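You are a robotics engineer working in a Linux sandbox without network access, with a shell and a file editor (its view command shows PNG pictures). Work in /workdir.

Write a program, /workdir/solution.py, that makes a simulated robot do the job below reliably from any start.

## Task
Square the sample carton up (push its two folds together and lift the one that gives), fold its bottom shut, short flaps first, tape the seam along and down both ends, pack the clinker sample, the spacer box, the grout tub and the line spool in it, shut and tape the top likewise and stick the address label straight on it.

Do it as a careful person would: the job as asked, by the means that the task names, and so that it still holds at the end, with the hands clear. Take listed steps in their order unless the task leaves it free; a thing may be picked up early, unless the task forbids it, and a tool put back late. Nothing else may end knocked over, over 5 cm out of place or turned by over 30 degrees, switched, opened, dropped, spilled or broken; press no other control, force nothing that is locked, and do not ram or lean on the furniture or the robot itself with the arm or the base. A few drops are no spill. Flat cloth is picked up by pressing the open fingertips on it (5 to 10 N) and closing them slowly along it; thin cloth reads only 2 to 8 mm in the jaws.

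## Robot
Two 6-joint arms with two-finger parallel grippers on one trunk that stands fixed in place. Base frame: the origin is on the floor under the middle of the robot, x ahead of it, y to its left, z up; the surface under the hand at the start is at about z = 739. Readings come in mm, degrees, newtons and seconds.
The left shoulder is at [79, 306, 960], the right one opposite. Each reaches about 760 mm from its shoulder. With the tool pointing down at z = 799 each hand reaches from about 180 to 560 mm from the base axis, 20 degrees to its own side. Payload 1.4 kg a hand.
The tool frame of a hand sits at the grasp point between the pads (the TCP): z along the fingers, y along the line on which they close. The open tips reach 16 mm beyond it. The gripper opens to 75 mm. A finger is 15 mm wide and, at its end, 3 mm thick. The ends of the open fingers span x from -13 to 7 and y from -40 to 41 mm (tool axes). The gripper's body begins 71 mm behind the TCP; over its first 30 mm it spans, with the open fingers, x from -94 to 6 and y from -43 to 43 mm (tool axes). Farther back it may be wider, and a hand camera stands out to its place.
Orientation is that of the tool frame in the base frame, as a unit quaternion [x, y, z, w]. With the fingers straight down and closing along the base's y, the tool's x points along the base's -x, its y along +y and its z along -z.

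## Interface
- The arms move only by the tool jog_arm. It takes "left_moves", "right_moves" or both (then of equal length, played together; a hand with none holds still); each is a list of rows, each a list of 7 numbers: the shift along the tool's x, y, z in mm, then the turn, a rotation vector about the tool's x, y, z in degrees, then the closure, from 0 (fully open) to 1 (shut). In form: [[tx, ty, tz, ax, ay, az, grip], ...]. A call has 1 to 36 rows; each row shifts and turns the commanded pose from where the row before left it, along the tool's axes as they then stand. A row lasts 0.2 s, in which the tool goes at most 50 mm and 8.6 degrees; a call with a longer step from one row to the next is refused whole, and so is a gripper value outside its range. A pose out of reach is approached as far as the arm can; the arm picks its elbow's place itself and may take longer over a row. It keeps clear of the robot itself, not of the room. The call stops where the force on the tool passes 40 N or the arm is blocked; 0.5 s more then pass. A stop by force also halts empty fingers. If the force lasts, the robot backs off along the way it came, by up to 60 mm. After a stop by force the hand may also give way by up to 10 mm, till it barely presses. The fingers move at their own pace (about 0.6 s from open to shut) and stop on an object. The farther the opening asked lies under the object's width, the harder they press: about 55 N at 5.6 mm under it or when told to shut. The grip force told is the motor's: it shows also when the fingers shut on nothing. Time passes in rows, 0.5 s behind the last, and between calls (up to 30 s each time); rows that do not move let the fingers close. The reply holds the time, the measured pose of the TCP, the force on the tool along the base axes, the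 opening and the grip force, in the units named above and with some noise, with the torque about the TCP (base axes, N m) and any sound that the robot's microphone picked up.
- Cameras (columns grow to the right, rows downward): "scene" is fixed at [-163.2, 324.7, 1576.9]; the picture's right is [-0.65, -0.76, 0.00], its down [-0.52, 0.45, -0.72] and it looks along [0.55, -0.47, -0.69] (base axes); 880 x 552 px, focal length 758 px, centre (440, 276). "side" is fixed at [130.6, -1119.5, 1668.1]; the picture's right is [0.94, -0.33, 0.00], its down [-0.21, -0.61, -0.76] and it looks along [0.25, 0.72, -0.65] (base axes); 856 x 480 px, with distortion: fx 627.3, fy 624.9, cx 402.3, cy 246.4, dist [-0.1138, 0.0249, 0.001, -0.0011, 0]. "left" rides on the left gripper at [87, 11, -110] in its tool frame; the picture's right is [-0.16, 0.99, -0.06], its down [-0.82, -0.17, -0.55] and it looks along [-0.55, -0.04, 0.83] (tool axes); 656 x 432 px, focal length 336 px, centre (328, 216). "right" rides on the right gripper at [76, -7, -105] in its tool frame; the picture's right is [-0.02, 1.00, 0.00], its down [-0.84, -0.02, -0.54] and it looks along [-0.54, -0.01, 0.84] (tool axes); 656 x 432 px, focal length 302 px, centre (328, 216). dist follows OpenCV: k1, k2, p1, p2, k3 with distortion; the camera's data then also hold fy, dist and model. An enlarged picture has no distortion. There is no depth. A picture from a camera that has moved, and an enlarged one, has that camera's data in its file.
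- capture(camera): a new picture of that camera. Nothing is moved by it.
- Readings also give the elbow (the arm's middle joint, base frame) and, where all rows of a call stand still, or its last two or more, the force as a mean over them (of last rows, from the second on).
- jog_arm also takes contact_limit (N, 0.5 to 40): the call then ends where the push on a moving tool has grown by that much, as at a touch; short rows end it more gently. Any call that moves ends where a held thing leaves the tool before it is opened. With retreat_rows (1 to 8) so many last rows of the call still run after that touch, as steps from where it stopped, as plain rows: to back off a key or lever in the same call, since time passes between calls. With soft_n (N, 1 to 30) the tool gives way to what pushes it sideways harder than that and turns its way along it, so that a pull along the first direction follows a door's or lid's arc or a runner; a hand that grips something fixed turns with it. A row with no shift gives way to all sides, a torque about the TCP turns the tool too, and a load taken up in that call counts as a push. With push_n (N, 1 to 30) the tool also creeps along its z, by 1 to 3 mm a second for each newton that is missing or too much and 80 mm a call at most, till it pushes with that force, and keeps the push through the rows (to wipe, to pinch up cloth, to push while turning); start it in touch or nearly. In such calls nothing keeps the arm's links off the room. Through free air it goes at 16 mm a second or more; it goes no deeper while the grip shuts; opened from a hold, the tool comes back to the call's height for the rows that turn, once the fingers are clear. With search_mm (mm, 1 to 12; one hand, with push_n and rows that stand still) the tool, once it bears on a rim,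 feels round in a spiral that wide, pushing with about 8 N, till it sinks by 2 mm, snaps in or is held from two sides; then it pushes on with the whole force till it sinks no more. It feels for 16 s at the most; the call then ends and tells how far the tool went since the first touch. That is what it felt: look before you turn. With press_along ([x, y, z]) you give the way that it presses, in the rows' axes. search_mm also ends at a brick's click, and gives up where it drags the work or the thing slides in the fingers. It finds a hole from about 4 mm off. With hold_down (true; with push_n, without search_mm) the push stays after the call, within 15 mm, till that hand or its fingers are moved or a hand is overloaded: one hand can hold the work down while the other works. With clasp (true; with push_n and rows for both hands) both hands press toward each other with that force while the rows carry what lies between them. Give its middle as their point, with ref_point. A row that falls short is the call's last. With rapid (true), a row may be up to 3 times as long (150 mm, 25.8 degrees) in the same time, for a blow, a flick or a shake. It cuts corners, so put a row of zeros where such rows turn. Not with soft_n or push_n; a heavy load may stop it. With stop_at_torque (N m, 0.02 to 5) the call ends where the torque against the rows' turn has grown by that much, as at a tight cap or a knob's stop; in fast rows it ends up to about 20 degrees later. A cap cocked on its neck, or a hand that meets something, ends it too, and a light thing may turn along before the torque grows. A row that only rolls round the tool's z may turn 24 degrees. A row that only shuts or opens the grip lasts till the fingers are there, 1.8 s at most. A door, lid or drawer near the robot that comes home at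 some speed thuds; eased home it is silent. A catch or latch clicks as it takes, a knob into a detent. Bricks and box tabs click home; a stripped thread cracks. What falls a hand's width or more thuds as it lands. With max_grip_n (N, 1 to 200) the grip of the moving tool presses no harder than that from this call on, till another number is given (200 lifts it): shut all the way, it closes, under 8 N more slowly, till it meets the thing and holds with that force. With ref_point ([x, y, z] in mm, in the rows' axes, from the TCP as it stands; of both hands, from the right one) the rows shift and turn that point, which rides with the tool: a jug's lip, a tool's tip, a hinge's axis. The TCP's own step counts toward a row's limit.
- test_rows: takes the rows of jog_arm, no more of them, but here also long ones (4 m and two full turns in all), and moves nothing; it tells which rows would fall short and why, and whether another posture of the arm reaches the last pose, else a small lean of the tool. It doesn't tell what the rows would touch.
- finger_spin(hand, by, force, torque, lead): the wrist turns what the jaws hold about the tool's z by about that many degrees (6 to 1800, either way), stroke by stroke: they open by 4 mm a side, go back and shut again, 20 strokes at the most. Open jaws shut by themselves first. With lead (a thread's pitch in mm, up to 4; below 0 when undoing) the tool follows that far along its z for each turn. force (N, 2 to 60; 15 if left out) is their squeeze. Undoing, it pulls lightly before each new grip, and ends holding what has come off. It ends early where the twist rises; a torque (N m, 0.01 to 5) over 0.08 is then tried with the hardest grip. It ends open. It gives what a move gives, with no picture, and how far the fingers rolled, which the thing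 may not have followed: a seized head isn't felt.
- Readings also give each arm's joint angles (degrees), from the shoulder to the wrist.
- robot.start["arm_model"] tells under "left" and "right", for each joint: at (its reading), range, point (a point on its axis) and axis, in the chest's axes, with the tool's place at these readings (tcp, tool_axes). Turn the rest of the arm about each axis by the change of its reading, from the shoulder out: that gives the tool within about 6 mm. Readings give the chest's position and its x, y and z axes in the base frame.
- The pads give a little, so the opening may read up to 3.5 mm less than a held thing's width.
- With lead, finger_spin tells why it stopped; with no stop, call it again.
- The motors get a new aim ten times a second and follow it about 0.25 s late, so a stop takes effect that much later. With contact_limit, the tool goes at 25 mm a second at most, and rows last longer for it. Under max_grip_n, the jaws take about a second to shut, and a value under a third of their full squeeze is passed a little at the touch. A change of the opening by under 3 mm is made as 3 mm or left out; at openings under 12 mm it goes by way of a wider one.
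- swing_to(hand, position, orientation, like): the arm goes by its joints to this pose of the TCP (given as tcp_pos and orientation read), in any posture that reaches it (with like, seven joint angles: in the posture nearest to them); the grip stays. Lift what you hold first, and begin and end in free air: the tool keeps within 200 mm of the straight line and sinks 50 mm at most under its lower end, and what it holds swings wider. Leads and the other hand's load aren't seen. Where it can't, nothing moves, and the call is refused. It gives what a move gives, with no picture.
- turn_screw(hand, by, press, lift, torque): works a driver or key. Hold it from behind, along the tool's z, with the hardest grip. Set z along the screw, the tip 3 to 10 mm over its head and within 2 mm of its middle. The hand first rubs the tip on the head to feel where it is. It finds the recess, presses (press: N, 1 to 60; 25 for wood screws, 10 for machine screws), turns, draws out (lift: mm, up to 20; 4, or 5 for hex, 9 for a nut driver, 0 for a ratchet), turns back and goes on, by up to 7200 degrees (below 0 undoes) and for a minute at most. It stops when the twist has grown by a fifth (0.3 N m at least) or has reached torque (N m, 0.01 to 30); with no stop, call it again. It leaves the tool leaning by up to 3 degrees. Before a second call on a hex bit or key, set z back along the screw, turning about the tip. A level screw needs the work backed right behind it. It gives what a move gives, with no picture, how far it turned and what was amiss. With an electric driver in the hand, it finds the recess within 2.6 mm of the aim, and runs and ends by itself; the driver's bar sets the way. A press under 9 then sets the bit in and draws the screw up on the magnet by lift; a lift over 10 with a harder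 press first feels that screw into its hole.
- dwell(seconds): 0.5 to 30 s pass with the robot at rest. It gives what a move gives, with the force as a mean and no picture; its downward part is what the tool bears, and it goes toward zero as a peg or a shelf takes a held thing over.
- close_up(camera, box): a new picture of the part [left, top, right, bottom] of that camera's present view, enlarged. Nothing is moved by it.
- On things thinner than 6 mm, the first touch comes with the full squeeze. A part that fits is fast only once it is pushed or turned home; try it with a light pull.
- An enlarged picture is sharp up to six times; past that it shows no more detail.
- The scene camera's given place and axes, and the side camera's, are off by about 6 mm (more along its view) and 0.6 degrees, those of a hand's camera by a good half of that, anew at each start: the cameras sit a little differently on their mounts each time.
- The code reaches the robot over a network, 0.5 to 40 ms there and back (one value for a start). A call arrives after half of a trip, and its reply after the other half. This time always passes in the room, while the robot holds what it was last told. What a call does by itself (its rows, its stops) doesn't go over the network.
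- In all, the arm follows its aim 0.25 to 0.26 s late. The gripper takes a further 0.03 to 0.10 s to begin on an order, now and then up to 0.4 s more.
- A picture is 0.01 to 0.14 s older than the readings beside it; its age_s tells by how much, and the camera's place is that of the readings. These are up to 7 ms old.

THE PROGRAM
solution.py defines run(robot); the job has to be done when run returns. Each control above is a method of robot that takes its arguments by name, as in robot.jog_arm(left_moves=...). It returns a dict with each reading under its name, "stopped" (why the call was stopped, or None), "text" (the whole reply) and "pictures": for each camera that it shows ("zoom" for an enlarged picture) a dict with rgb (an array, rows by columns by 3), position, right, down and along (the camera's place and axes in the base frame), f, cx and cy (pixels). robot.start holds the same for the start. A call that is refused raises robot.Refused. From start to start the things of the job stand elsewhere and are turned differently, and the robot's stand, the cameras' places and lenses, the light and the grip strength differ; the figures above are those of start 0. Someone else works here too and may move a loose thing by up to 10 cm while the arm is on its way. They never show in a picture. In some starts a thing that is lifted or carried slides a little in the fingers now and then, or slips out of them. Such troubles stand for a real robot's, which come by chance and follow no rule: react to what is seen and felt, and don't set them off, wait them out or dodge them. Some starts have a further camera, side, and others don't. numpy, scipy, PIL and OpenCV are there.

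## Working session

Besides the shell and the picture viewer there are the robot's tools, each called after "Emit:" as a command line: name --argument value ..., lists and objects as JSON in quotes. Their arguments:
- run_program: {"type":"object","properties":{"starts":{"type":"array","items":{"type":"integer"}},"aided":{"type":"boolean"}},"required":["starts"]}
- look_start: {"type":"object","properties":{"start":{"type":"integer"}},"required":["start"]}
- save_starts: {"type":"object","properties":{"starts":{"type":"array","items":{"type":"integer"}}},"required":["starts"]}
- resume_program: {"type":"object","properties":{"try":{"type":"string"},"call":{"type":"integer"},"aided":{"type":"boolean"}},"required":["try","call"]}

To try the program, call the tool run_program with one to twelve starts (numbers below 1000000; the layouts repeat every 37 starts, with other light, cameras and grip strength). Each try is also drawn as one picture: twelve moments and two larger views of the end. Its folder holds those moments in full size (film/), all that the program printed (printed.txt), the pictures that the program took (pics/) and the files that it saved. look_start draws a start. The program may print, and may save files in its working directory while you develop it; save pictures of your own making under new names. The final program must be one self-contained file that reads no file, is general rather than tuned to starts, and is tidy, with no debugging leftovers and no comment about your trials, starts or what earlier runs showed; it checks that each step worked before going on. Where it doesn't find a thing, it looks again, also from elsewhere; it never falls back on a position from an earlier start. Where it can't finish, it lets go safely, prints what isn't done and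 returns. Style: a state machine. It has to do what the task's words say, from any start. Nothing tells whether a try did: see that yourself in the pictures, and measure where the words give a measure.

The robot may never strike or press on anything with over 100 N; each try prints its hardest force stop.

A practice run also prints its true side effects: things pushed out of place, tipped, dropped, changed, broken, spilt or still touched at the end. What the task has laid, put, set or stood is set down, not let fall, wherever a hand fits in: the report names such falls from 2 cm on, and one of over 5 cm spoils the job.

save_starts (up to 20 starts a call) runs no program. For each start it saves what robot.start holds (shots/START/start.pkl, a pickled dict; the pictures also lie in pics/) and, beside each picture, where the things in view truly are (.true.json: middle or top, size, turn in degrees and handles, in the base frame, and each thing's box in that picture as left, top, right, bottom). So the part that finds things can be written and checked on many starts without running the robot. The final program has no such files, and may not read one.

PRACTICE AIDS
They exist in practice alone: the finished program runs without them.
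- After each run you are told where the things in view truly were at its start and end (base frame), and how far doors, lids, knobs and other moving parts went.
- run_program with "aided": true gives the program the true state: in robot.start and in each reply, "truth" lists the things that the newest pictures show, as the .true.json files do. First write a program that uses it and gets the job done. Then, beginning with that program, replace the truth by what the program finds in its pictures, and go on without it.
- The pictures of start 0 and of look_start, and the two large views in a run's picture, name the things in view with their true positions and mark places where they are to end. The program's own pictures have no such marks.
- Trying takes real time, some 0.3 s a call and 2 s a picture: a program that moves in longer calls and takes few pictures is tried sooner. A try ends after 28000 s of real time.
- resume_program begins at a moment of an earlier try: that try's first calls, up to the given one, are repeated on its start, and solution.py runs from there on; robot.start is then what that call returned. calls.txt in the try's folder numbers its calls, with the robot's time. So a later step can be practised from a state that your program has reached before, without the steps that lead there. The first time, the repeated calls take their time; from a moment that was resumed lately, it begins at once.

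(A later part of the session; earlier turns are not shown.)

```bash
cd /workdir && cat src/a_base.py src/d_rig.py
```

```text
import collections
import functools
import itertools
import math

import cv2
import numpy as np
from scipy import ndimage, sparse, spatial
from scipy.spatial.transform import Rotation

X, Y, Z = np.eye(3)
SIDES = ("left", "right")
BENCH_HEIGHT = 739.0
CARTON, GUN, FEEDER = "sample carton", "tape gun", "label feeder"


class Trouble(Exception):
    """A step did not work out."""


def best_of(options, score, enough):
    """The first option that scores well enough, else the best one, with its score."""
    best, top = None, -math.inf
    for option in options:
        value = score(option)
        if value > top:
            best, top = option, value
        if value >= enough:
            break
    return best, top


def choose(options, score, purpose, enough=15.0, least=-3.0):
    best, top = best_of(options, score, enough)
    if top < least:
        raise Trouble(f"there is no room to {purpose}")
    return best


# ---------------------------------------------------------------- geometry

def vec(*values):
    return np.array(values, float)


def norm(v):
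    return float(np.linalg.norm(v))


def unit(v):
    v = np.asarray(v, float)
    return v / np.linalg.norm(v, axis=-1, keepdims=True)


def wrap(angle, period=360.0):
    return (angle + period / 2) % period - period / 2


def sin(angle):
    return math.sin(math.radians(angle))


def cos(angle):
    return math.cos(math.radians(angle))


def atan2(y, x):
    return math.degrees(math.atan2(y, x))


def heading(v):
    return atan2(v[1], v[0])


def rot(turn):
    """Rotation matrix of a rotation vector in degrees."""
    return cv2.Rodrigues(np.radians(np.asarray(turn, float)))[0]


def turn_of(matrix):
    """Rotation vector in degrees of a rotation matrix or pose."""
    return Rotation.from_matrix(matrix[:3, :3]).as_rotvec(degrees=True)


def pose(position=(0, 0, 0), axes=None):
    out = np.eye(4)
    out[:3, 3] = position
    if axes is not None:
        out[:3, :3] = axes[:3, :3]
    return out


def inverse(frame):
    return pose(-frame[:3, :3].T @ frame[:3, 3], frame[:3, :3].T)


def apply(frame, points):
    return np.asarray(points, float) @ frame[:3, :3].T + frame[:3, 3]


def shifted(frame, by):
    """The pose moved along the axes that it is given in."""
    return pose(frame[:3, 3] + by, frame)


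def about(point, turn):
    """The motion that turns by a rotation vector about a point."""
    point, matrix = np.asarray(point, float), rot(turn)
    return pose(point - matrix @ point, matrix)


def axes_zx(z, x):
    """Axes with the given z and with x as near to the given one as can be."""
    z = unit(z)
    y = unit(np.cross(z, x))
    return np.column_stack([np.cross(y, z), y, z])


def blend(a, b, share):
    turn = turn_of(a[:3, :3].T @ b[:3, :3])
    return pose(a[:3, 3] + share * (b[:3, 3] - a[:3, 3]), a[:3, :3] @ rot(share * turn))


def gap(a, b):
    """Distance and angle between two poses."""
    return norm(a[:3, 3] - b[:3, 3]), norm(turn_of(a[:3, :3].T @ b[:3, :3]))


def pointing(yaw, pitch=0.0, roll=0.0):
    """Tool axes: fingers down, then raised by pitch toward the heading yaw, rolled about themselves."""
    return rot(yaw * Z) @ rot(-pitch * Y) @ np.diag([-1.0, 1.0, -1.0]) @ rot(roll * Z)


# ---------------------------------------------------------------- motion

Aim = collections.namedtuple("Aim", "tool give")


def as_aim(target):
    return target if isinstance(target, Aim) else Aim(target, np.zeros(6))


def whole(legs):
    return [aim for leg in legs.values() for aim in leg]


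class Hand:
    """One arm. Its targets are true tool poses, or aims that also exert a force."""

    FRICTION = vec(0.15, 0.3, 0.22, 0.2, 0.27, 0.25)

    def __init__(self, rig, side, start):
        self.rig, self.side, self.way = rig, side, 1 if side == "left" else -1
        self.model, self.chain = (Chain(start["arm_model"][side], vec(*start["chest position"])) for _ in range(2))
        self.chain.base = pose(-BENCH_HEIGHT * Z)
        self.take(start)
        self.camera = inverse(self.read) @ camera_pose(start["pictures"][side])
        self.mount = np.eye(4)
        self.jaws = self.width
        self.load, self.weight, self.load_centre = np.zeros((0, 4)), 0.0, np.zeros(3)
        self.start_from_here()

    def take(self, reply):
        self.read = pose(reply[self.side + "_tcp_pos"], Rotation.from_quat(reply[self.side + "_orientation"]).as_matrix())
        self.joints = np.array(reply[self.side + "_joint angles"])[Chain.USED]
        self.force = np.array(reply.get(self.side + "_mean force", reply[self.side + "_wrist_force"]))
        self.width = reply[self.side + "_gripper_width"]

    def start_from_here(self):
        self.command, self.aim, self.lead, self.adrift = self.read, Aim(self.tool, -self.sag(self.tool)), np.zeros(6), True

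    def carry(self, balls=(), weight=0.0, centre=(0, 0, 0)):
        """Tell what the hand holds: its balls, its weight and where that acts, in the tool frame."""
        tool, give = self.aim.tool, self.aim.give + self.sag(self.aim.tool)
        self.load, self.weight, self.load_centre = np.reshape(balls, (-1, 4)), weight, centre
        self.aim = Aim(tool, give - self.sag(tool))

    def sag(self, tool):
        return self.pushing(tool, apply(tool, self.load_centre), self.weight * Z).give if self.weight else np.zeros(6)

    @property
    def other(self):
        return self.rig.right if self is self.rig.left else self.rig.left

    @property
    def tool(self):
        """Where the tool truly is."""
        return self.chain.forward(self.joints + self.chain.droop(self.joints))

    def bearing(self, point):
        """The heading from the arm's foot to a point."""
        return heading(point - apply(self.chain.base, self.chain.foot))

    def shape(self, width=None):
        lens = self.camera[:3, 3] - 7 * self.camera[:3, 2]
        width = max(self.width, self.jaws) if width is None else width
        return np.vstack([[(*lens, 17)], string_of_balls(lens, vec(5, 0, -115), 6, 4)[1:], hand_balls(round(width)), self.load])

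    def body(self):
        return self.chain.balls(self.joints, self.shape())

    def pushing(self, tool, point, force):
        return Aim(tool, self.chain.give(self.chain.solve(tool)[0], point, force))

    def lag(self, spot, way):
        """How far a spot of the hand stays behind its aim along a way, and the force that would take it there."""
        point = apply(self.aim.tool, spot)
        distance = (point - apply(self.tool, spot)) @ way
        return distance, distance / (1000 * np.radians(self.pushing(self.aim.tool, point, way).give) ** 2 @ Chain.STIFFNESS)

    def readings_for(self, tool):
        joints, spare = self.chain.solve(tool)
        if spare < -8:
            raise Trouble(f"the {self.side} hand cannot reach {tool[:3, 3].round()}")
        return joints - self.chain.droop(joints)

    def command_for(self, joints, aim):
        low, high = self.model.range.T
        joints = joints + aim.give + self.sag(aim.tool)
        return self.model.forward(np.clip(joints, np.maximum(low + 1, vec(-180, -180, 22, -180, 0, -180)), high - 1))

    def rows_to(self, aim, count):
        """Rows (command, aim, lead) to an aim; each joint is led on by as much as its friction holds it back."""
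        start, out = self.aim, []
        before = self.readings_for(start.tool)
        for share in np.linspace(0, 1, count + 1)[1:]:
            self.aim = Aim(blend(start.tool, aim.tool, share), start.give + share * (aim.give - start.give))
            joints = self.readings_for(self.aim.tool)
            self.lead = np.clip(self.lead + joints - before,
                                np.minimum(self.lead, -self.FRICTION), np.maximum(self.lead, self.FRICTION))
            out.append((self.command_for(joints + self.lead, self.aim), self.aim, self.lead))
            before = joints
        return out

    def move(self, *targets, **how):
        return self.rig.move({self: targets}, **how)

    def settle(self):
        """In free air, take out the error that friction has left."""
        for gain in (1.0, 0.8):
            if gap(self.tool, self.aim.tool)[0] < 1.8:
                break
            self.lead = self.lead + gain * np.clip(self.readings_for(self.aim.tool) - self.joints, -1, 1)
            self.move(self.aim, hold=1)

    def grip(self, width, force=200.0, hold=1):
        self.jaws = width
        return self.move(self.aim, hold=hold, max_grip_n=force)

    def clearance(self, joints, blocks=None, width=None):
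        """Room around the arm in one posture or a stack of them."""
        balls = self.chain.balls(joints, self.shape(width))
        return np.minimum(block_clearance(balls, self.rig.obstacles() if blocks is None else blocks),
                          block_clearance(balls[..., :-3, :], trunk(self.chain.base)) - 15)

    def margin(self, targets, blocks=None, width=None):
        """How well the arm can take all these poses: its least room in mm, a degree to a joint's end counting as 3."""
        postures, least = [], math.inf
        for target in targets:
            joints, spare = self.chain.solve(as_aim(target).tool)
            if spare < 0:
                return spare - 100
            postures.append(joints)
            least = min(least, 3 * spare)
        return min(least, self.clearance(np.array(postures), blocks, width).min())

    def choose(self, ways, purpose, width=0, beside=None):
        """The first way (name of a leg: its targets) of working on the carton that the arm can take well, beside some balls."""
        blocks = self.rig.obstacles("backdrop", CARTON)

        def score(legs):
            margin = self.margin(whole(legs), blocks, width)
            return margin if beside is None or margin < -3 else min(margin, ball_clearance(self.sweep(whole(legs), width), beside))

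        return choose(ways, score, purpose)

    def sweep(self, targets, width=None):
        """The balls that the arm fills at all of these targets."""
        return np.vstack(self.chain.balls([self.chain.solve(as_aim(target).tool)[0] for target in targets], self.shape(width)))

    def free_room(self, joints):
        return np.minimum(self.clearance(joints), ball_clearance(self.chain.balls(joints, self.shape()), self.other.body()))

    def travel(self, target, jaws=None, step=35.0):
        """Go to a pose round all known obstacles."""
        tool = as_aim(target).tool
        if jaws is not None:
            self.jaws = jaws
        for margin in (30, 12):
            way = route(self.chain, self.chain.solve(self.aim.tool)[0], self.chain.solve(tool)[0], self.free_room, margin)
            if way is not None:
                break
        else:
            raise Trouble(f"the {self.side} hand finds no free way to {tool[:3, 3].round()}")
        self.lead = np.clip(self.lead, -self.FRICTION, self.FRICTION)
        self.move(*self.chain.forward(way[:-1]), tool, step=step)
        if self.adrift:
            self.adrift = False
            self.rig.call("swing_to", hand=self.side, position=self.command[:3, 3].tolist(),
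                          orientation=Rotation.from_matrix(self.command[:3, :3]).as_quat().tolist(),
                          like=np.insert(self.joints, 2, 0).tolist())

    def reach(self, targets, jaws):
        """Travel to the first target and go on straight, coming to rest exactly on the last."""
        self.travel(targets[0], jaws)
        self.move(*targets[1:], step=12)
        self.settle()


class Rig:
    """Both arms, the cameras and the things (name: blocks) that the arms have to keep off."""

    def __init__(self, robot):
        self.robot = robot
        self.left, self.right = self.hands = [Hand(self, side, robot.start) for side in SIDES]
        self.fixed = {name: View(name, picture, shifted(camera_pose(picture), -BENCH_HEIGHT * Z), [])
                      for name, picture in robot.start["pictures"].items() if name not in SIDES}
        self.things = {}
        self.heard = ""

    def obstacles(self, *but):
        return [block for name, blocks in self.things.items() if name not in but for block in blocks]

    def call(self, control, **arguments):
        try:
            reply = getattr(self.robot, control)(**arguments)
        except self.robot.Refused as refusal:
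            raise Trouble(f"{control} was refused: {refusal}") from None
        for hand in self.hands:
            if hand.side + "_tcp_pos" in reply:
                hand.take(reply)
        self.heard += str(reply.get("heard", ""))
        return reply

    def move(self, paths, step=35.0, turn=7.0, hold=0, **options):
        """Lead one hand or both (hand: targets) through their targets in step, straight from each to the next."""
        before = {hand: (hand.aim, hand.lead) for hand in paths}
        rows = {hand: [] for hand in paths}
        try:
            for targets in zip(*paths.values()):
                aims = dict(zip(paths, map(as_aim, targets)))
                gaps = [gap(*(hand.command_for(hand.readings_for(a.tool), a) for a in (hand.aim, aim)))
                        for hand, aim in aims.items()]
                count = max(1, *(math.ceil(max(way / step, angle / turn)) for way, angle in gaps))
                for hand, aim in aims.items():
                    rows[hand] += hand.rows_to(aim, count)
        finally:
            for hand in paths:
                hand.aim, hand.lead = before[hand]
        rows = {hand: part + part[-1:] * hold for hand, part in rows.items()}
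        for first in range(0, len(rows[hand]), 36):
            self.jog({hand: part[first:first + 36] for hand, part in rows.items()}, options)

    def jog(self, rows, options):
        moves = {}
        for hand, part in rows.items():
            commands = [hand.command] + [row[0] for row in part]
            steps = [inverse(a) @ b for a, b in zip(commands, commands[1:])]
            closure = min(1.0, max(0.0, 1 - hand.jaws / 75))
            moves[hand.side + "_moves"] = [np.round([*s[:3, 3], *turn_of(s), closure], 7).tolist() for s in steps]
        verdict = self.call("test_rows", **moves)["text"]
        if "fall short" in verdict:
            raise Trouble(verdict)
        reply = self.call("jog_arm", **moves, **options)
        stop = reply["stopped"] or next((key for key in reply if "out of reach" in key), None)
        for hand, part in rows.items():
            hand.command, hand.aim, hand.lead = part[-1]
            if stop:
                hand.start_from_here()
        if stop:
            raise Trouble(stop)

    def view_of(self, camera, picture):
        if camera in SIDES:
            hand = self.hands[SIDES.index(camera)]
            correction = hand.tool @ hand.mount @ inverse(hand.model.forward(hand.joints))
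        else:
            correction = self.fixed[camera].frame @ inverse(self.fixed[camera].told)
        return View(camera, picture, correction @ camera_pose(picture), [hand.body() for hand in self.hands])

    def see(self, camera):
        return self.view_of(camera, self.call("capture", camera=camera)["pictures"][camera])

    def close_ups(self, centre, radius):
        """Enlarged pictures of a ball of space from the fixed cameras."""
        views = []
        for camera, whole in self.fixed.items():
            middle, reach, size = whole.project(centre), radius / whole.scale(centre), whole.rgb.shape[1::-1]
            box = np.clip([middle - reach, middle + reach], 0, size).astype(int)
            if (box[1] - box[0]).min() > max(16, 0.6 * reach):
                reply = self.call("close_up", camera=camera, box=box.ravel().tolist())
                views.append(self.view_of(camera, reply["pictures"]["zoom"]))
        return views
```

```bash
cd /workdir && cat src/g_things.py src/i_scene.py src/j_porter.py
```

```text
# ---------------------------------------------------------------- the things

def placed(x, y, yaw, z=0.0):
    return pose((x, y, z), rot(yaw * Z))


def cuboid(colour, x, y, yaw, length, width, height):
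    return [Block(placed(x, y, yaw, height / 2), (length, width, height), colour)]


def drum(colour, core, share, x, y, yaw, diameter, height):
    """A cylinder whose top shows a smaller circle."""
    return [Block(placed(x, y, yaw, height / 2), (diameter, height), colour),
            Block(placed(x, y, yaw, height - 1), (share * diameter, 2), core)]


HANDLE, ROLLER = vec(-128, -28, 0), vec(106, -59, 0)


def tape_gun(x, y, yaw):
    """The gun on its side, by the middle of its roll; x points from the handle toward the head."""
    frame = placed(x, y, yaw, 29)
    return [Block(frame, (108, 48), "orange"), Block(frame, (75, 50), "red"),
            Block(frame @ pose(HANDLE), (120, 19, 30), "red"), Block(frame @ pose(ROLLER), (24, 52), "dark")]


def gun_balls():
    """The gun as balls in its own frame."""
    return np.vstack([[(27 * cos(a), 27 * sin(a), 0, 29) for a in range(0, 360, 45)],
                      string_of_balls(HANDLE - 48 * X, HANDLE + 48 * X, 14, 5),
                      string_of_balls(ROLLER - 16 * Z, ROLLER + 16 * Z, 12, 3), [(72, -36, 0, 22)]])


def feeder(x, y, yaw):
    """The label feeder, by the middle of its label; x points from the label's free end into the feeder."""
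    return [Block(placed(x, y, yaw, 75), (115, 77, 1), "white"),
            Block(placed(x, y, yaw, 37) @ pose(30 * X), (109, 118, 74), "dark")]


def bench_edge(x, y, yaw):
    return [Block(placed(x, y, yaw), (1, 900, 1))]


LEFT, RIGHT, FRONT, BACK = range(4)


class Carton:
    """The carton's shape. Its frame sits in the middle of the tube: z to the end in work, y to the left wall.

    Flaps are listed left, right, front, back; 0 degrees is in line with the wall and 90 is shut.
    """

    def __init__(self, x, y, yaw, lying, sealed, corner=90.0, flaps=(0, 0, 0, 0)):
        self.place, self.lying, self.sealed, self.corner, self.flaps = vec(x, y, yaw), lying, sealed, corner, vec(*flaps)
        self.across = vec(sin(corner), -cos(corner), 0)
        if lying:
            self.frame = placed(x, y, yaw, 4) @ pose(axes=rot(-90 * Y)) @ pose(80 * self.across)
        else:
            self.frame = placed(x, y, yaw, 54.5 if sealed else 130.5)

    def wall(self, k):
        """The frame in the middle of a wall: x outward, z as the carton's."""
        side = vec(-self.across[1], self.across[0], 0)
        middle, outward = ((110 * Y, side), (-110 * Y, -side), (-80 * self.across, -X), (80 * self.across, X))[k]
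        return self.frame @ pose(middle + 2 * outward, axes_zx(Z, outward))

    def flap(self, k, angle, end=1):
        length, hinge = (154, 46.5) if k < 2 else (214, 50.5)
        return Block(self.wall(k) @ pose((-2, 0, end * hinge), rot(-end * angle * Y)) @ pose((2, 0, end * 40)), (4, length, 80))

    def blocks(self):
        """The flaps in work, the walls, and the other flaps unless it stands on them shut."""
        return ([self.flap(k, angle) for k, angle in enumerate(self.flaps)]
                + [Block(self.wall(k), (4, 160, 93) if k < 2 else (4, 220, 101)) for k in range(4)]
                + [self.flap(k, 90 * self.sealed, -1) for k in range(4) if self.lying or not self.sealed])


def flat_carton(x, y, yaw):
    return Carton(x, y, yaw, True, False, 2).blocks()


Kind = collections.namedtuple("Kind", "shape sizes yaws")
HALF_TURN = range(0, 180, 10)
KINDS = {
    "sample carton": Kind(flat_carton, (), range(-60, 61, 2)),
    "label feeder": Kind(feeder, (), range(-48, 49, 6)),
    "tape gun": Kind(tape_gun, (), range(-120, 121, 3)),
    "spare roll": Kind(functools.partial(drum, "orange", None, 0.74), (103, 49), [0]),
    "crayon pack": Kind(functools.partial(cuboid, "yellow"), (151, 60, 22), HALF_TURN),
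    "grout tub": Kind(functools.partial(drum, "blue", "blue", 0.82), (54, 38), [0]),
    "line spool": Kind(functools.partial(drum, None, "orange", 0.8), (52, 37), [0]),
    "spacer box": Kind(functools.partial(cuboid, "green"), (80, 48, 35), HALF_TURN),
    "clinker sample": Kind(functools.partial(cuboid, "brick"), (115, 52, 25), HALF_TURN),
}


# ---------------------------------------------------------------- the scene

LINE_OF_SIGHT = unit((-0.3, 0, 0.95))


class Scene:
    """Where the things are, as last seen, and the ways to look at them."""

    def __init__(self, rig):
        self.rig, self.places, self.carton, self.edge = rig, {}, None, None

    def note(self, name, place, floor=0.0):
        self.places[name] = vec(*place)
        self.rig.things[name] = [block.moved(pose(floor * Z)) for block in KINDS[name].shape(*place)]
        if name == CARTON:
            self.carton = Carton(*place, True, False, 2)

    def note_carton(self, carton):
        self.carton, self.rig.things[CARTON] = carton, carton.blocks()

    def survey(self):
        """Look over the bench from many sides, calibrate on these views and find the bench in them."""
        rig, views, postures = self.rig, [], []
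        rig.things = {"unseen": [Block(pose((600, 0, -39)), (900, 2000, 340)), Block(pose((820, 0, 111)), (400, 2000, 500))]}
        rig.right.travel(rig.right.chain.forward(vec(*SURVEY["right"][-1])), 0)
        for hand in rig.hands:
            for joints in SURVEY[hand.side]:
                hand.travel(hand.chain.forward(vec(*joints)), 0)
                hand.move(hand.aim)
                views.append(rig.see(hand.side))
                postures.append([rig.left.joints, rig.right.joints])
        for y in (130, -200, -530):
            views += rig.close_ups(vec(480, y, 0), 270)
        calibrate(rig, views, postures + postures[-1:] * (len(views) - len(postures)))
        self.edge = placed(*scan(bench_edge, (), np.arange(-14, 14, 0.5), views,
                                 lambda grid: (abs(grid[..., 1] + 200) < 3) & (grid[..., 0] < 430))[0])
        self.note_bench()
        return views

    def note_bench(self):
        """The bench counts as a little lower than it is; a slanted wall stands for all that is at its back."""
        backdrop = self.edge @ pose((400, 0, 0), rot(35 * Y)) @ pose((100, 0, 150))
        self.rig.things = {"bench": [Block(self.edge @ pose((400, 0, -60)), (800, 2000, 100))],
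                           "backdrop": [Block(backdrop, (200, 2000, 400))]}

    def clear_of(self, points, *but):
        """How far each point is from the nearest known thing on the bench."""
        blocks = self.rig.obstacles("bench", "backdrop", *but)
        return np.min([np.full(points.shape[:-1], 999.0), *(block.distance(points) for block in blocks)], axis=0)

    def find(self, name, views, radius=math.inf):
        """Look for a thing in these views within a radius of its last place; tell whether it was found."""
        kind, last = KINDS[name], self.places.get(name)
        sizes = kind.sizes if last is None else last[3:]
        spread = [4, 4, 0.7 * np.ptp(kind.yaws[:2]), *(0.06 * (last is None) * size for size in sizes)]
        others = self.rig.obstacles("bench", "backdrop", name)

        def allowed(grid):
            coarse = self.clear_of(grid[::4, ::4] + 15 * Z, name) > 5
            near = True if last is None else np.linalg.norm(grid[..., :2] - last[:2], axis=-1) < radius
            return cv2.resize(np.uint8(coarse), grid.shape[1::-1]) * near * (apply(inverse(self.edge), grid)[..., 0] > 0)

        def fitted(guess):
            middle = vec(*guess[:2], 20)
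            nearest = sorted((view for view in views if view.frames(middle)), key=lambda view: view.scale(middle))
            return fit(kind.shape, [*guess, *sizes], spread, nearest[:6], others)

        def fits():
            if last is not None:
                yield fitted(last[:3])
            yield from map(fitted, scan(kind.shape, sizes, kind.yaws, views, allowed))

        best, quality = best_of(fits(), lambda result: result[1], math.inf if last is None else 0.45)
        self.quality = quality
        if quality > 0.35:
            self.note(name, best[0])
        return quality > 0.35

    def viewpoint(self, hand, point, distance, turn=0):
        """A free pose from which the hand's camera looks at a point."""
        bearing = hand.bearing(point) + turn
        poses = (pose(point, pointing(bearing + aside, pitch)) @ pose(-hand.camera[:3, 3] - far * distance * LINE_OF_SIGHT)
                 for far in (1, 1.3, 0.85) for aside in (0, -25, 25, -50, 50) for pitch in (15, 30, 0, 45))
        return choose(poses, lambda tool: min(hand.margin([tool]), ball_clearance(hand.sweep([tool]), hand.other.body())),
                      "look at the work", enough=30, least=10)

    def look(self, hand, point, distance=330, turn=0):
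        hand.travel(self.viewpoint(hand, point, distance, turn))
        hand.move(hand.aim)
        return self.rig.see(hand.side)

    def locate(self, name, hand):
        """Find a thing again, first from where the hand is and then from elsewhere; tell how far it has moved."""
        last = self.places[name]
        middle = vec(*last[:2], 20)
        views = [self.rig.see(hand.side), *self.rig.close_ups(middle, 250)]
        for turn, radius in ((0, 130), (35, 160), (-35, 250), (None, math.inf)):
            if self.find(name, views, radius):
                return norm(self.places[name][:2] - last[:2])
            if turn is not None:
                views.append(self.look(hand, middle, 380, turn))
        raise Trouble(f"the {name} is not to be seen")

    def glance(self, centre, radius):
        """New pictures from where the hands are and from the fixed cameras."""
        return [*(self.rig.see(side) for side in SIDES), *self.rig.close_ups(centre, radius)]

    def track(self, shift=6.0, turn=2.5, corner=0.0, flaps=0.0, unknown=()):
        """Correct the carton's state by new pictures and tell whether it was found.

        The numbers tell how unsure each part of the state is; unknown flaps may stand at any angle.
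        """
        old = self.carton
        views, others = self.glance(old.frame[:3, 3], 260), self.rig.obstacles("bench", "backdrop", CARTON)
        guess, spread = vec(*old.place, old.corner, *old.flaps), vec(shift, shift, turn, corner, *np.broadcast_to(flaps, 4))

        def carton_at(x, y, yaw, angle, *angles):
            return Carton(x, y, yaw, old.lying, old.sealed, angle, angles)

        def fitted(start, doubt):
            return fit(lambda *state: carton_at(*state).blocks(), start, doubt, views, others)

        state, quality = fitted(guess, spread)
        if quality < 0.38:
            starts = (guess + np.pad(offset, (0, 6)) for offset in itertools.product(range(-90, 91, 45), repeat=2))
            rough = max((fitted(start, np.pad((16, 16, 8), (0, 5))) for start in starts), key=lambda result: result[1])
            state, quality = max((state, quality), fitted(rough[0], spread), key=lambda result: result[1])
        self.views, self.quality = views, quality
        if quality > 0.28:
            self.note_carton(carton_at(*state))
            for k in unknown:
                self.expect({k: self.flap_angle(k, views)})
        return quality > 0.28

    def flap_angle(self, k, views):
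        """The angle at which a flap shows best; the expected one has the benefit of the doubt."""
        others = self.carton.blocks()
        del others[k]
        fits = (fit(lambda angle: [self.carton.flap(k, angle)], [start], [2], views, others) for start in range(0, 91, 6))
        return max((quality + 0.08 * (abs(angle - self.carton.flaps[k]) < 12), angle) for (angle,), quality in fits)[1]

    def contrast(self, spot, aside):
        """How much a spot of the carton stands out from the card on both sides of it in the last views; None if unseen."""
        points = apply(self.carton.frame, spot + (vec(-aside, 0, aside)[:, None] + np.arange(-6, 7, 3))[..., None] * X)
        colours = [contrasts(view.colours(points)).mean(1) for view in self.views
                   if in_sight(view, points.reshape(-1, 3), self.rig.obstacles("bench", "backdrop")).all()]
        return max((min(norm(middle - one), norm(middle - other)) for one, middle, other in colours), default=None)

    def tape_shows(self):
        """Whether the last views show tape along the seam and, as far as they are in sight, on both end walls."""
        top, ends = ([value > 0.075 for value in (self.contrast(spot, 45) for spot in spots) if value is not None]
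                     for spots in ([(0, y, TOP + 2) for y in range(-90, 91, 30)], [(0, y, 33) for y in (-END - 3, END + 3)]))
        return 2 * sum(top) > len(top) and all(ends)

    def expect(self, angles):
        """Take some flaps (number: angle) to stand otherwise."""
        old = self.carton
        self.note_carton(Carton(*old.place, old.lying, old.sealed, old.corner, [angles.get(*flap) for flap in enumerate(old.flaps)]))


# ---------------------------------------------------------------- carrying things

Handling = collections.namedtuple("Handling", "width squeeze weight centre balls grips turns")
Transfer = collections.namedtuple("Transfer", "name hand grip take put goal site margin")
Site = collections.namedtuple("Site", "places floor descent play enough", defaults=(0.0, (70 * Z, 20 * Z), 10.0, 14.0))
Site.__doc__ = """Where a thing may be set down: places (x, y, yaw), their height, the way down, the jaws' play, the room asked."""
LOADS = {"clinker sample": (30, 2.5), "grout tub": (12, 0.8), "line spool": (15, 0.5), "spacer box": (10, 0.5)}  # squeeze, weight
REST = {"left": pose((260, 400, 210), pointing(20)), "right": pose((210, -490, 210), pointing(-50))}
WORKING_GRIP = pose((-86, HANDLE[1], 28), pointing(0, 10, 180))


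def outline(blocks, spacing=14):
    """Small balls along the edges of blocks."""
    points = np.vstack([apply(block.frame, edge_marks(block, spacing)[0] * block.half) for block in blocks])
    return np.column_stack([points, np.ones(len(points))])


def handling(name, place):
    """How a thing is held; its centre, its balls and the grips (tool poses) are given from under its middle."""
    if name == GUN:
        grips = [WORKING_GRIP, *(pose((x, HANDLE[1], 28), pointing(0, tilt)) for x, tilt in ((-92, 30), (-86, 45), (-106, 15)))]
        return Handling(21, 200, 4.5, vec(-14, -10, 29), carried(pose(29 * Z), gun_balls()), grips, (0,))
    width, height = place[-2:]
    tilts = (*sorted(range(-35, 36, 5), key=abs), 45, 55)
    grips = [pose((0, 0, max(height - 7, 22) + abs(tilt) / 9), pointing(0, tilt)) for tilt in tilts]
    return Handling(width, *LOADS[name], height / 2 * Z, outline(KINDS[name].shape(0, 0, 0, *place[3:])[:1]), grips,
                    range(0, 360, 15 if len(place) == 5 else 180))


class Porter:
    """Takes loose things up and sets them down."""

    def __init__(self, rig, scene):
        self.rig, self.scene = rig, scene

    def stance(self, hand, name, grip, site):
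        """The best tool pose for holding a thing by a grip at one of a site's places, that place, and its margin."""
        how, blocks = handling(name, self.scene.places[name]), self.rig.obstacles("backdrop", name)

        def tools():
            for lean, place, turn in itertools.product(sorted(range(-25, 26, 5), key=abs), site.places, how.turns):
                yield placed(*place[:2], place[2] + turn, site.floor) @ about(grip[:3, 3], lean * X) @ grip, place, lean

        def score(option):
            tool, _, lean = option
            margin = hand.margin([tool, *(shifted(tool, up) for up in site.descent)], blocks, how.width + site.play)
            return min(margin, site.enough + 4) - abs(lean) * site.enough / 70

        (tool, place, _), margin = best_of(tools(), score, site.enough)
        return tool, place, margin

    def pick_up(self, hand, name, grip, place):
        return self.stance(hand, name, grip, Site([place], play=18.0))

    def plan(self, name, hands, site, grips=None):
        """The best way for one of the hands to bring a thing to a site."""
        place = self.scene.places[name]

        def transfers():
            for hand, grip in itertools.product(hands, grips or handling(name, place).grips):
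                take, _, first = self.pick_up(hand, name, grip, place)
                put, goal, second = self.stance(hand, name, grip, site) if first > -3 else (None, None, first)
                yield Transfer(name, hand, grip, take, put, goal, site, min(first, second))

        return best_of(transfers(), lambda transfer: transfer.margin, site.enough)[0]

    def approach(self, name, planner):
        """Bring a hand over a thing, look again, and plan anew for as long as the thing turns out to lie elsewhere."""
        for _ in range(4):
            transfer, before = planner(), self.scene.places[name]
            if transfer.margin < -3:
                raise Trouble(f"no hand can get at the {name}")
            hand = transfer.hand
            hand.travel(shifted(transfer.take, 70 * Z), 75)
            hand.settle()
            if self.scene.locate(name, hand) < 6:
                now = self.scene.places[name]
                turn = wrap(now[2] - before[2], 180) if len(KINDS[name].yaws) > 1 else 0
                take = placed(*now[:2], turn) @ inverse(placed(*before[:2], 0)) @ transfer.take
                if gap(hand.tool, take)[0] > 80:
                    hand.travel(shifted(take, 70 * Z))
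                return transfer._replace(take=take)
        raise Trouble(f"the {name} does not stay in its place")

    def take(self, transfer):
        name, hand, grip, tool = transfer[:4]
        how = handling(name, self.scene.places[name])
        hand.jaws = min(75, how.width + 18)
        hand.move(shifted(tool, 45 * Z), step=8)
        hand.settle()
        hand.move(tool, step=10)
        hand.settle()
        hand.grip(0, how.squeeze, hold=3)
        if abs(hand.width - how.width) > 7:
            hand.grip(min(75, how.width + 18))
            hand.move(shifted(tool, 70 * Z), step=15)
            raise Trouble(f"the {hand.side} hand did not get the {name}")
        del self.rig.things[name]
        self.hold(name, hand, grip)
        hand.move(shifted(tool, 70 * Z), step=12)

    def hold(self, name, hand, grip):
        how = handling(name, self.scene.places[name])
        hand.carry(carried(inverse(grip), how.balls), how.weight, apply(inverse(grip), how.centre))

    def true_grip(self, transfer):
        """The grip as the cameras show it, for a thing may slide in the fingers."""
        name, hand, grip = transfer[:3]
        blocks, tool = KINDS[name].shape(0, 0, 0, *self.scene.places[name][3:]), hand.tool

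        def slid(*slip):
            return grip @ pose(slip[:3], rot(slip[3:]))

        hand.carry()
        views = self.scene.glance((tool @ inverse(grip))[:3, 3], 200)
        slip, quality = fit(lambda *slip: [block.moved(tool @ inverse(slid(*slip))) for block in blocks],
                            np.zeros(6), (6, 1, 4, 0.5, 4, 0.5), views, self.rig.obstacles("bench", "backdrop"))
        seen_slip(self, name, slip, quality, views, [block.moved(tool @ inverse(slid(*slip))) for block in blocks], hand, grip)
        grip = slid(*slip) if quality > 0.3 else grip
        self.hold(name, hand, grip)
        return grip

    def put(self, transfer):
        name, hand, site = transfer.name, transfer.hand, transfer.site
        load = carried(transfer.put, hand.load)
        tool = shifted(transfer.put, (site.floor - 1 - (load[:, 2] - load[:, 3]).min()) * Z)
        way = [shifted(tool, up) for up in site.descent]
        hand.travel(way[0], step=25)
        for stop in way[1:]:
            hand.move(stop, step=15)
            hand.settle()
        hand.move(tool, step=6, hold=1)
        hand.carry()
        hand.move(tool, step=5)
        hand.grip(hand.width + 11, hold=2)
        self.scene.note(name, (*transfer.goal[:3], *self.scene.places[name][3:]), site.floor)
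        hand.move(*way[::-1], step=15)

    def bring(self, name, hands, site):
        def planner():
            transfer = self.plan(name, hands, site)
            transfer.hand.other.travel(REST[transfer.hand.other.side])
            return transfer

        transfer = self.approach(name, planner)
        self.take(transfer)
        self.put(transfer)
        return transfer.hand

    def free_places(self, name, places, keep_out):
        """Those of the places (x, y, yaw) where a thing lies on the bench, clear of other things and of some balls."""
        sizes, others = self.scene.places[name][3:], self.rig.obstacles("bench", "backdrop", name)
        balls, on_bench = handling(name, self.scene.places[name]).balls, inverse(self.scene.edge)
        known = carried(on_bench, outline(self.rig.obstacles("bench", "backdrop")))[:, 1]
        for room, place in itertools.product((20, 9), places):
            there = carried(placed(*place), balls)
            inward, along = carried(on_bench, there).T[:2]
            if 10 < inward.min() and inward.max() < 350 and known.min() < along.min() and along.max() < known.max() + 10:
                if block_clearance(there, others) > room and block_clearance(keep_out, KINDS[name].shape(*place, *sizes)) > 10:
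                    yield place
```

```bash
cd /workdir && cat exp/dev.py exp/job.py tools/tr.sh tools/logs.sh tools/mk.sh tools/last.sh; ls runs 2>/dev/null | tail -3; ls
```

```text
# ---- dev harness
np.set_printoptions(precision=1, suppress=True, linewidth=200)
import pickle, builtins, os, time, sys, io, zlib, base64
OFFLINE=os.path.exists('tools/mk.sh')
_log=[None]; CALL0=0; STATE=None
def print(*a):
    if OFFLINE: return builtins.print(*a)
    if _log[0] is None: _log[0]=open('log.txt','w')
    builtins.print(*a,file=_log[0],flush=True)
def I(v): return '('+' '.join(str(int(round(x))) for x in v)+')'
class _P(pickle.Pickler):
    def persistent_id(s,o):
        if isinstance(o,type) or callable(o):
            n=getattr(o,'__name__',None)
            if n in globals() and globals()[n] is o and getattr(o,'__module__',None)==__name__: return n
class _U(pickle.Unpickler):
    def persistent_load(s,n): return globals()[n]
def dumps(o): b=io.BytesIO(); _P(b).dump(o); return b.getvalue()
def loads(b): return _U(io.BytesIO(b)).load()
def save(n,o):
    if not OFFLINE: open(n+'.pkl','wb').write(zlib.compress(dumps(o),1))
def load(p): return loads(zlib.decompress(open(p,'rb').read()))
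TRUTH={}
_call=Rig.call
def call(self,c,**k):
    r=_call(self,c,**k)
    for t in r.get('truth',[]): TRUTH[t['name']]=t
    self.last=r.get('truth',[])
    for key,v in r.items():
        if 'leant' in key or 'out of reach' in key: print('   >> #',self.robot._n+CALL0-1,key,v)
    return r
Rig.call=call
def guarded(f):
    def run(robot):
        try: f(robot)
        except Exception as e:
            if OFFLINE: raise
            import traceback; print('>'.join(f.name for f in traceback.extract_tb(e.__traceback__) if f.name not in('run','_','<lambda>')) if isinstance(e,Trouble) else ''.join(traceback.format_exc().splitlines(True)[-9:]))
    return run
def overlay(v,blocks,size=330,pad=1.25,others=()):
    P=np.vstack([apply(b.frame,edge_marks(b,7)[0]*b.half) for b in blocks]); u=v.project(P); ok=u[:,0]>-999
    if not ok.any(): return np.zeros((size,size,3),np.uint8)
    w=np.clip(u[ok],0,v.rgb.shape[1::-1]); c=(w.min(0)+w.max(0))/2; r=max(20,(w.max(0)-w.min(0)).max()/2*pad); k=size/2/r
    im=cv2.warpAffine(v.rgb,np.array([[k,0,size/2-k*c[0]],[0,k,size/2-k*c[1]]]),(size,size))
    for p in u[in_sight(v,P,[*blocks,*others])]: cv2.circle(im,tuple(np.rint((p-c)*k+size/2).astype(int).tolist()),1,(0,255,255),-1)
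    return im
def sheet(ims,name,cols=4):
    ims=list(ims); ims+=[ims[0]*0]*(-len(ims)%cols); cv2.imwrite(name,np.vstack([np.hstack(ims[i:i+cols]) for i in range(0,len(ims),cols)])[...,::-1])

# ---- dev logging
STOP=None; GAUGE=[np.eye(4)]; LAST={}; NPIC=[0]
def oracle(T):
    P={k[14:]:v for k,v in T.items() if k.startswith('sample carton ')}
    th=[P[k]['now'] if k!='back wall' else 180-P[k]['now'] for k in P if k.endswith('wall')]
    th=th[0] if th else LAST.get('th',90); LAST['th']=th
    d=vec(sin(th),-cos(th),0); n=vec(cos(th),sin(th),0)
    W={'left':(110*Y+2*n,-n),'right':(-110*Y-2*n,n),'front':(-80*d-2*X,X),'back':(80*d+2*X,-X)}
    m,w=[],[]
    if 'sample carton' in T: m+=[W['front'][0]]; w+=[T['sample carton']['centre']]
    for k,v in P.items():
        k=k.split()
        if k[0]=='inside': continue
        c,inw=W[k[0]]
        if k[1]=='wall': m+=[c,c+60*Z]; w+=[v['centre'],np.array(v['centre'])+60*np.array(v['axis'])]
        else:
            e=Z if k[1]=='bottom' else -Z; pv=c+e*(46.5 if k[0] in SIDES else 50.5); f=v['now']
            m+=[pv,pv+40*(e*cos(f)+inw*sin(f)),pv+60*np.cross(e,inw)]; w+=[v['pivot'],v['centre'],np.array(v['pivot'])+60*np.array(v['axis'])]
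    if len(m)<3: return None,th,{}
    m,w=np.array(m),np.array(w,float); A=Rotation.align_vectors(w-w.mean(0),m-m.mean(0))[0].as_matrix()
    return GAUGE[0]@pose(w.mean(0)-A@m.mean(0),A),th,{k[:-5]:v['now'] for k,v in P.items() if k.endswith('flap')}
def true_place(n):
    t=TRUTH.get({'tape gun':'red tape gun','spare roll':'spare tape roll','label feeder':'address label'}.get(n,n))
    if t is None: return np.zeros(3)
    p=vec(*t['centre']); yaw=t['yaw']
    if n=='tape gun': p=np.array(t['handles'][0])+rot(yaw*Z)@vec(128,24,0)
    if n in('sample carton','label feeder'): yaw+=90
    return vec(*apply(GAUGE[0],p)[:2],yaw+heading(GAUGE[0][:3,0]))
def fresh(job):
    for k in [k for k in TRUTH if k.startswith('sample carton')]: del TRUTH[k]
def true_carton(job):
    B,th,F=oracle(TRUTH)
    if B is None: return None,'unseen'
    c=job.scene.carton; names=[w+' bottom' for w in ('left','right','front','back')]
    if c.sealed: B=B@pose(axes=rot(180*Y)); names=[w+' top' for w in ('left','right','back','front')]
    D=inverse(c.frame)@B
    return B,f"d{I(D[:3,3])}{I(turn_of(D))} W{th:.0f} F "+' '.join('%.0f'%F[n] if n in F else '?' for n in names)
def probe(job,tag,pic=False):
    if OFFLINE or not TRUTH: return
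    rig=job.rig; fresh(job); v=rig.close_ups(job.scene.carton.frame[:3,3],230) if pic else rig.see('scene'); B,s=true_carton(job)
    if pic: shot(tag,[cv2.resize(w.rgb,(400,400*w.rgb.shape[0]//w.rgb.shape[1])) for w in v][:1])
    c=job.scene.carton.frame if B is None else B
    H=[f"{h.side[0].upper()}{I(apply(inverse(c)@h.tool,TIP))}f{I(h.force@c[:3,:3])}w{h.width:.1f}" for h in rig.hands if norm(h.tool[:3,3]-c[:3,3])<290]
    if len(rig.right.load) and job.gun:
        G=inverse(c)@rig.right.tool@inverse(shifted(LAST.get('grip',job.gun.grip),-29*Z)); H=H[:1]+['roller'+I(apply(G,ROLLER)),'lean %.0f'%atan2(-G[1,0],-G[2,0]),'f'+I(rig.right.force@c[:3,:3])]
    if s==LAST.get('s'): s=''
    else: LAST['s']=s
    print(' ',rig.robot._n,tag,s,*H,rig.heard[LAST.get('h',0):]); LAST['h']=len(rig.heard)
def shot(tag,ims):
    NPIC[0]+=1; sheet(ims,'p%02d_%s.png'%(NPIC[0],tag),len(ims))
def wrap_method(cls,name):
    def deco(f):
        old=getattr(cls,name); new=functools.wraps(old)(lambda *a,**k:f(old,*a,**k)); setattr(cls,name,new)
    return deco
@wrap_method(Scene,'track')
def _(old,self,*a,**k):
    fresh(JOB); ok=old(self,*a,**k); c=self.carton
    print(' ',self.rig.robot._n,'track',I(c.place),'W%.0f'%c.corner,I(c.flaps),'q%.2f'%self.quality,'| true',true_carton(JOB)[1] if TRUTH else '')
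    shot('track',[overlay(v,c.blocks(),260) for v in self.views]); save('p%02d'%NPIC[0],dict(views=self.views,carton=c,truth=dict(TRUTH),gauge=GAUGE[0],things=self.rig.things))
    return ok
@wrap_method(Scene,'find')
def _(old,self,name,views,*a):
    first=name not in self.places; ok=old(self,name,views,*a)
    if not first or not ok:
        e=self.places[name][:3]-true_place(name) if TRUTH and ok else np.zeros(3); e[2]=wrap(e[2],180)*(len(KINDS[name].yaws)>1)
        print(' ',self.rig.robot._n,'find',name,I(self.places.get(name,[])[:3]),'q%.2f'%self.quality,'err',I(e))
        if not ok or norm(e)>5: NPIC[0]+=1; save('f%02d'%NPIC[0],dict(views=views,name=name,places=self.places,edge=self.edge,things=self.rig.things,truth=dict(TRUTH),gauge=GAUGE[0]))
    return ok
@wrap_method(Porter,'put')
def _(old,self,t):
    old(self,t)
    if t.site.floor and TRUTH and not OFFLINE:
        TRUTH.pop(t.name,0); self.rig.see(t.hand.side); u=TRUTH.get(t.name); c=self.scene.carton
        print('  put',t.name,'m%d'%t.margin,u and I(apply(inverse(c.frame)@GAUGE[0],u['centre']))+' yaw %d'%wrap(u['yaw']-c.place[2]+90,180))
class Halt(Exception): pass
def staged(name):
    @wrap_method(Job,name)
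    def _(old,self):
        if name==STOP or (name+'2'==STOP and self.scene.carton.sealed): raise Halt
        print(self.rig.robot._n,name.upper())
        try: out=old(self)
        except Trouble as t:
            print('  TROUBLE',t); probe(self,'trouble',True); raise
        if name=='survey' and TRUTH and not OFFLINE:
            N=[n for n in (*LOADS,CARTON,FEEDER,'spare roll') if n in self.scene.places and (n!='spare roll' or 'spare tape roll' in TRUTH)]
            a=np.array([[*true_place(n)[:2],0] for n in N]); b=np.array([[*self.scene.places[n][:2],0] for n in N]); a0,b0=a-a.mean(0),b-b.mean(0)
            A=rot(atan2(np.cross(a0,b0)[:,2].sum(),(a0*b0).sum())*Z); GAUGE[0]=pose(b.mean(0)-A@a.mean(0)-TRUTH['spacer box']['foot_top_z'][0]*Z,A)
            print('  gauge',I(b.mean(0)-a.mean(0)),'%.1f'%heading(A[:,0]),'resid %.1f'%np.abs(a0@A.T-b0).max(),'W',self.work_place,list(self.rig.fixed))
        return out
for _n in 'survey clear draw square stand ready_gun fold_short fold_long tape lay_gun tip_over pack label tidy'.split():
    if hasattr(Job,_n): staged(_n)
def run(robot):
    global JOB
    JOB=Job(robot)
    try: JOB.run()
    except Halt: pass

_tr=[None]
@wrap_method(Rig,'jog')
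def _(old,self,rows,options):
    try: old(self,rows,options)
    finally:
        if not OFFLINE:
            if _tr[0] is None: _tr[0]=open('trace.txt','w')
            f=sys._getframe(); N=[]
            while f: N+=[f.f_code.co_name]*(f.f_code.co_name not in('_','<lambda>','run','move','<module>')); f=f.f_back
            s=''; T={t['name']:t for t in self.last}; c=JOB.scene.carton; B=np.eye(4)
            if c is not None:
                B=c.frame
                if any(k.startswith('sample carton') for k in T):
                    fresh(JOB); TRUTH.update(T); s=true_carton(JOB)[1]
            H=[f"{h.side[0].upper()}{I(apply(inverse(B)@h.tool,TIP))}e{I((h.tool-p[-1][1].tool)[:3,3]@B[:3,:3])}f{I(h.force@B[:3,:3])}w{h.width:.1f}" for h,p in rows.items()]
            builtins.print(self.robot._n-1,'<'.join(N[:2]),*H,s,self.heard[LAST.get('t',0):],'|',*[I(h.joints)+I(h.model.solve(p[-1][0])[0]) for h,p in rows.items()],file=_tr[0],flush=True); LAST['t']=len(self.heard)
def seen_slip(porter,name,slip,q,views,blocks,hand,grip):
    t=TRUTH.get({'tape gun':'red tape gun'}.get(name,name)); s=''; LAST['grip']=grip@pose(slip[:3],rot(slip[3:]))
    if t: s=I(apply(grip@inverse(hand.tool)@GAUGE[0],t['centre']))+''.join(I(apply(grip@inverse(hand.tool)@GAUGE[0],h)) for h in t.get('handles',[]))
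    print('  slip',name,I(slip),'q%.2f'%q,'true centre',s); shot('slip',[overlay(v,blocks,260) for v in views])
#!/bin/bash
# tr.sh start from to [j]: trace lines of the last run of a start
cd /workdir; d=$(ls -d runs/*_start$1 | tail -1); awk -v a=$2 -v b=$3 '$1>=a && $1<=b' $d/trace.txt | (if [ -z "$4" ]; then cut -d'|' -f1; else cat; fi) | sed 's/ -0\b/ 0/g; s/w0\.0//g; s/ F [0? ]\{7\} / /; s/\(w[0-9][0-9]\)\.[0-9]/\1/g'
#!/bin/bash
# logs of the last run_program call; optional grep pattern from which on to show
cd /workdir; n=$(ls runs | tail -1 | cut -d_ -f1); for d in runs/${n}_*; do echo "== $d"; if [ -n "$1" ]; then sed -n "/$1/,\$p" $d/log.txt | grep . || tail -4 $d/log.txt; else cat $d/log.txt; fi | grep -v '^ *[~^]*$' | sed 's/ -0\b/ 0/g; s/w0\.0//g; s/ F [0? ]\{7\} / /' | cut -c1-200; done
#!/bin/bash
# usage: [STOP=state] mk.sh : builds solution.py from src/*.py + dev logging
cd /workdir; (cat src/*.py exp/dev.py exp/job.py "$@"; [ -n "$STOP" ] && echo "STOP='$STOP'"; echo "run=guarded(run)") > solution.py; python3 -m py_compile solution.py && echo built
#!/bin/bash
cd /workdir; d=$(ls -d runs/* | tail -1); cat $d/log.txt; f=$(ls $d/*.png | grep -v film); rm -f tmp/m.jpg; [ -n "$f" ] && python3 tools/mont.py ${1:-4} ${2:-420} $f
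074_start23
075_start13
075_start23
__pycache__
exp
old
pics
runs
shots
solution.py
src
start0
tmp
tools
```

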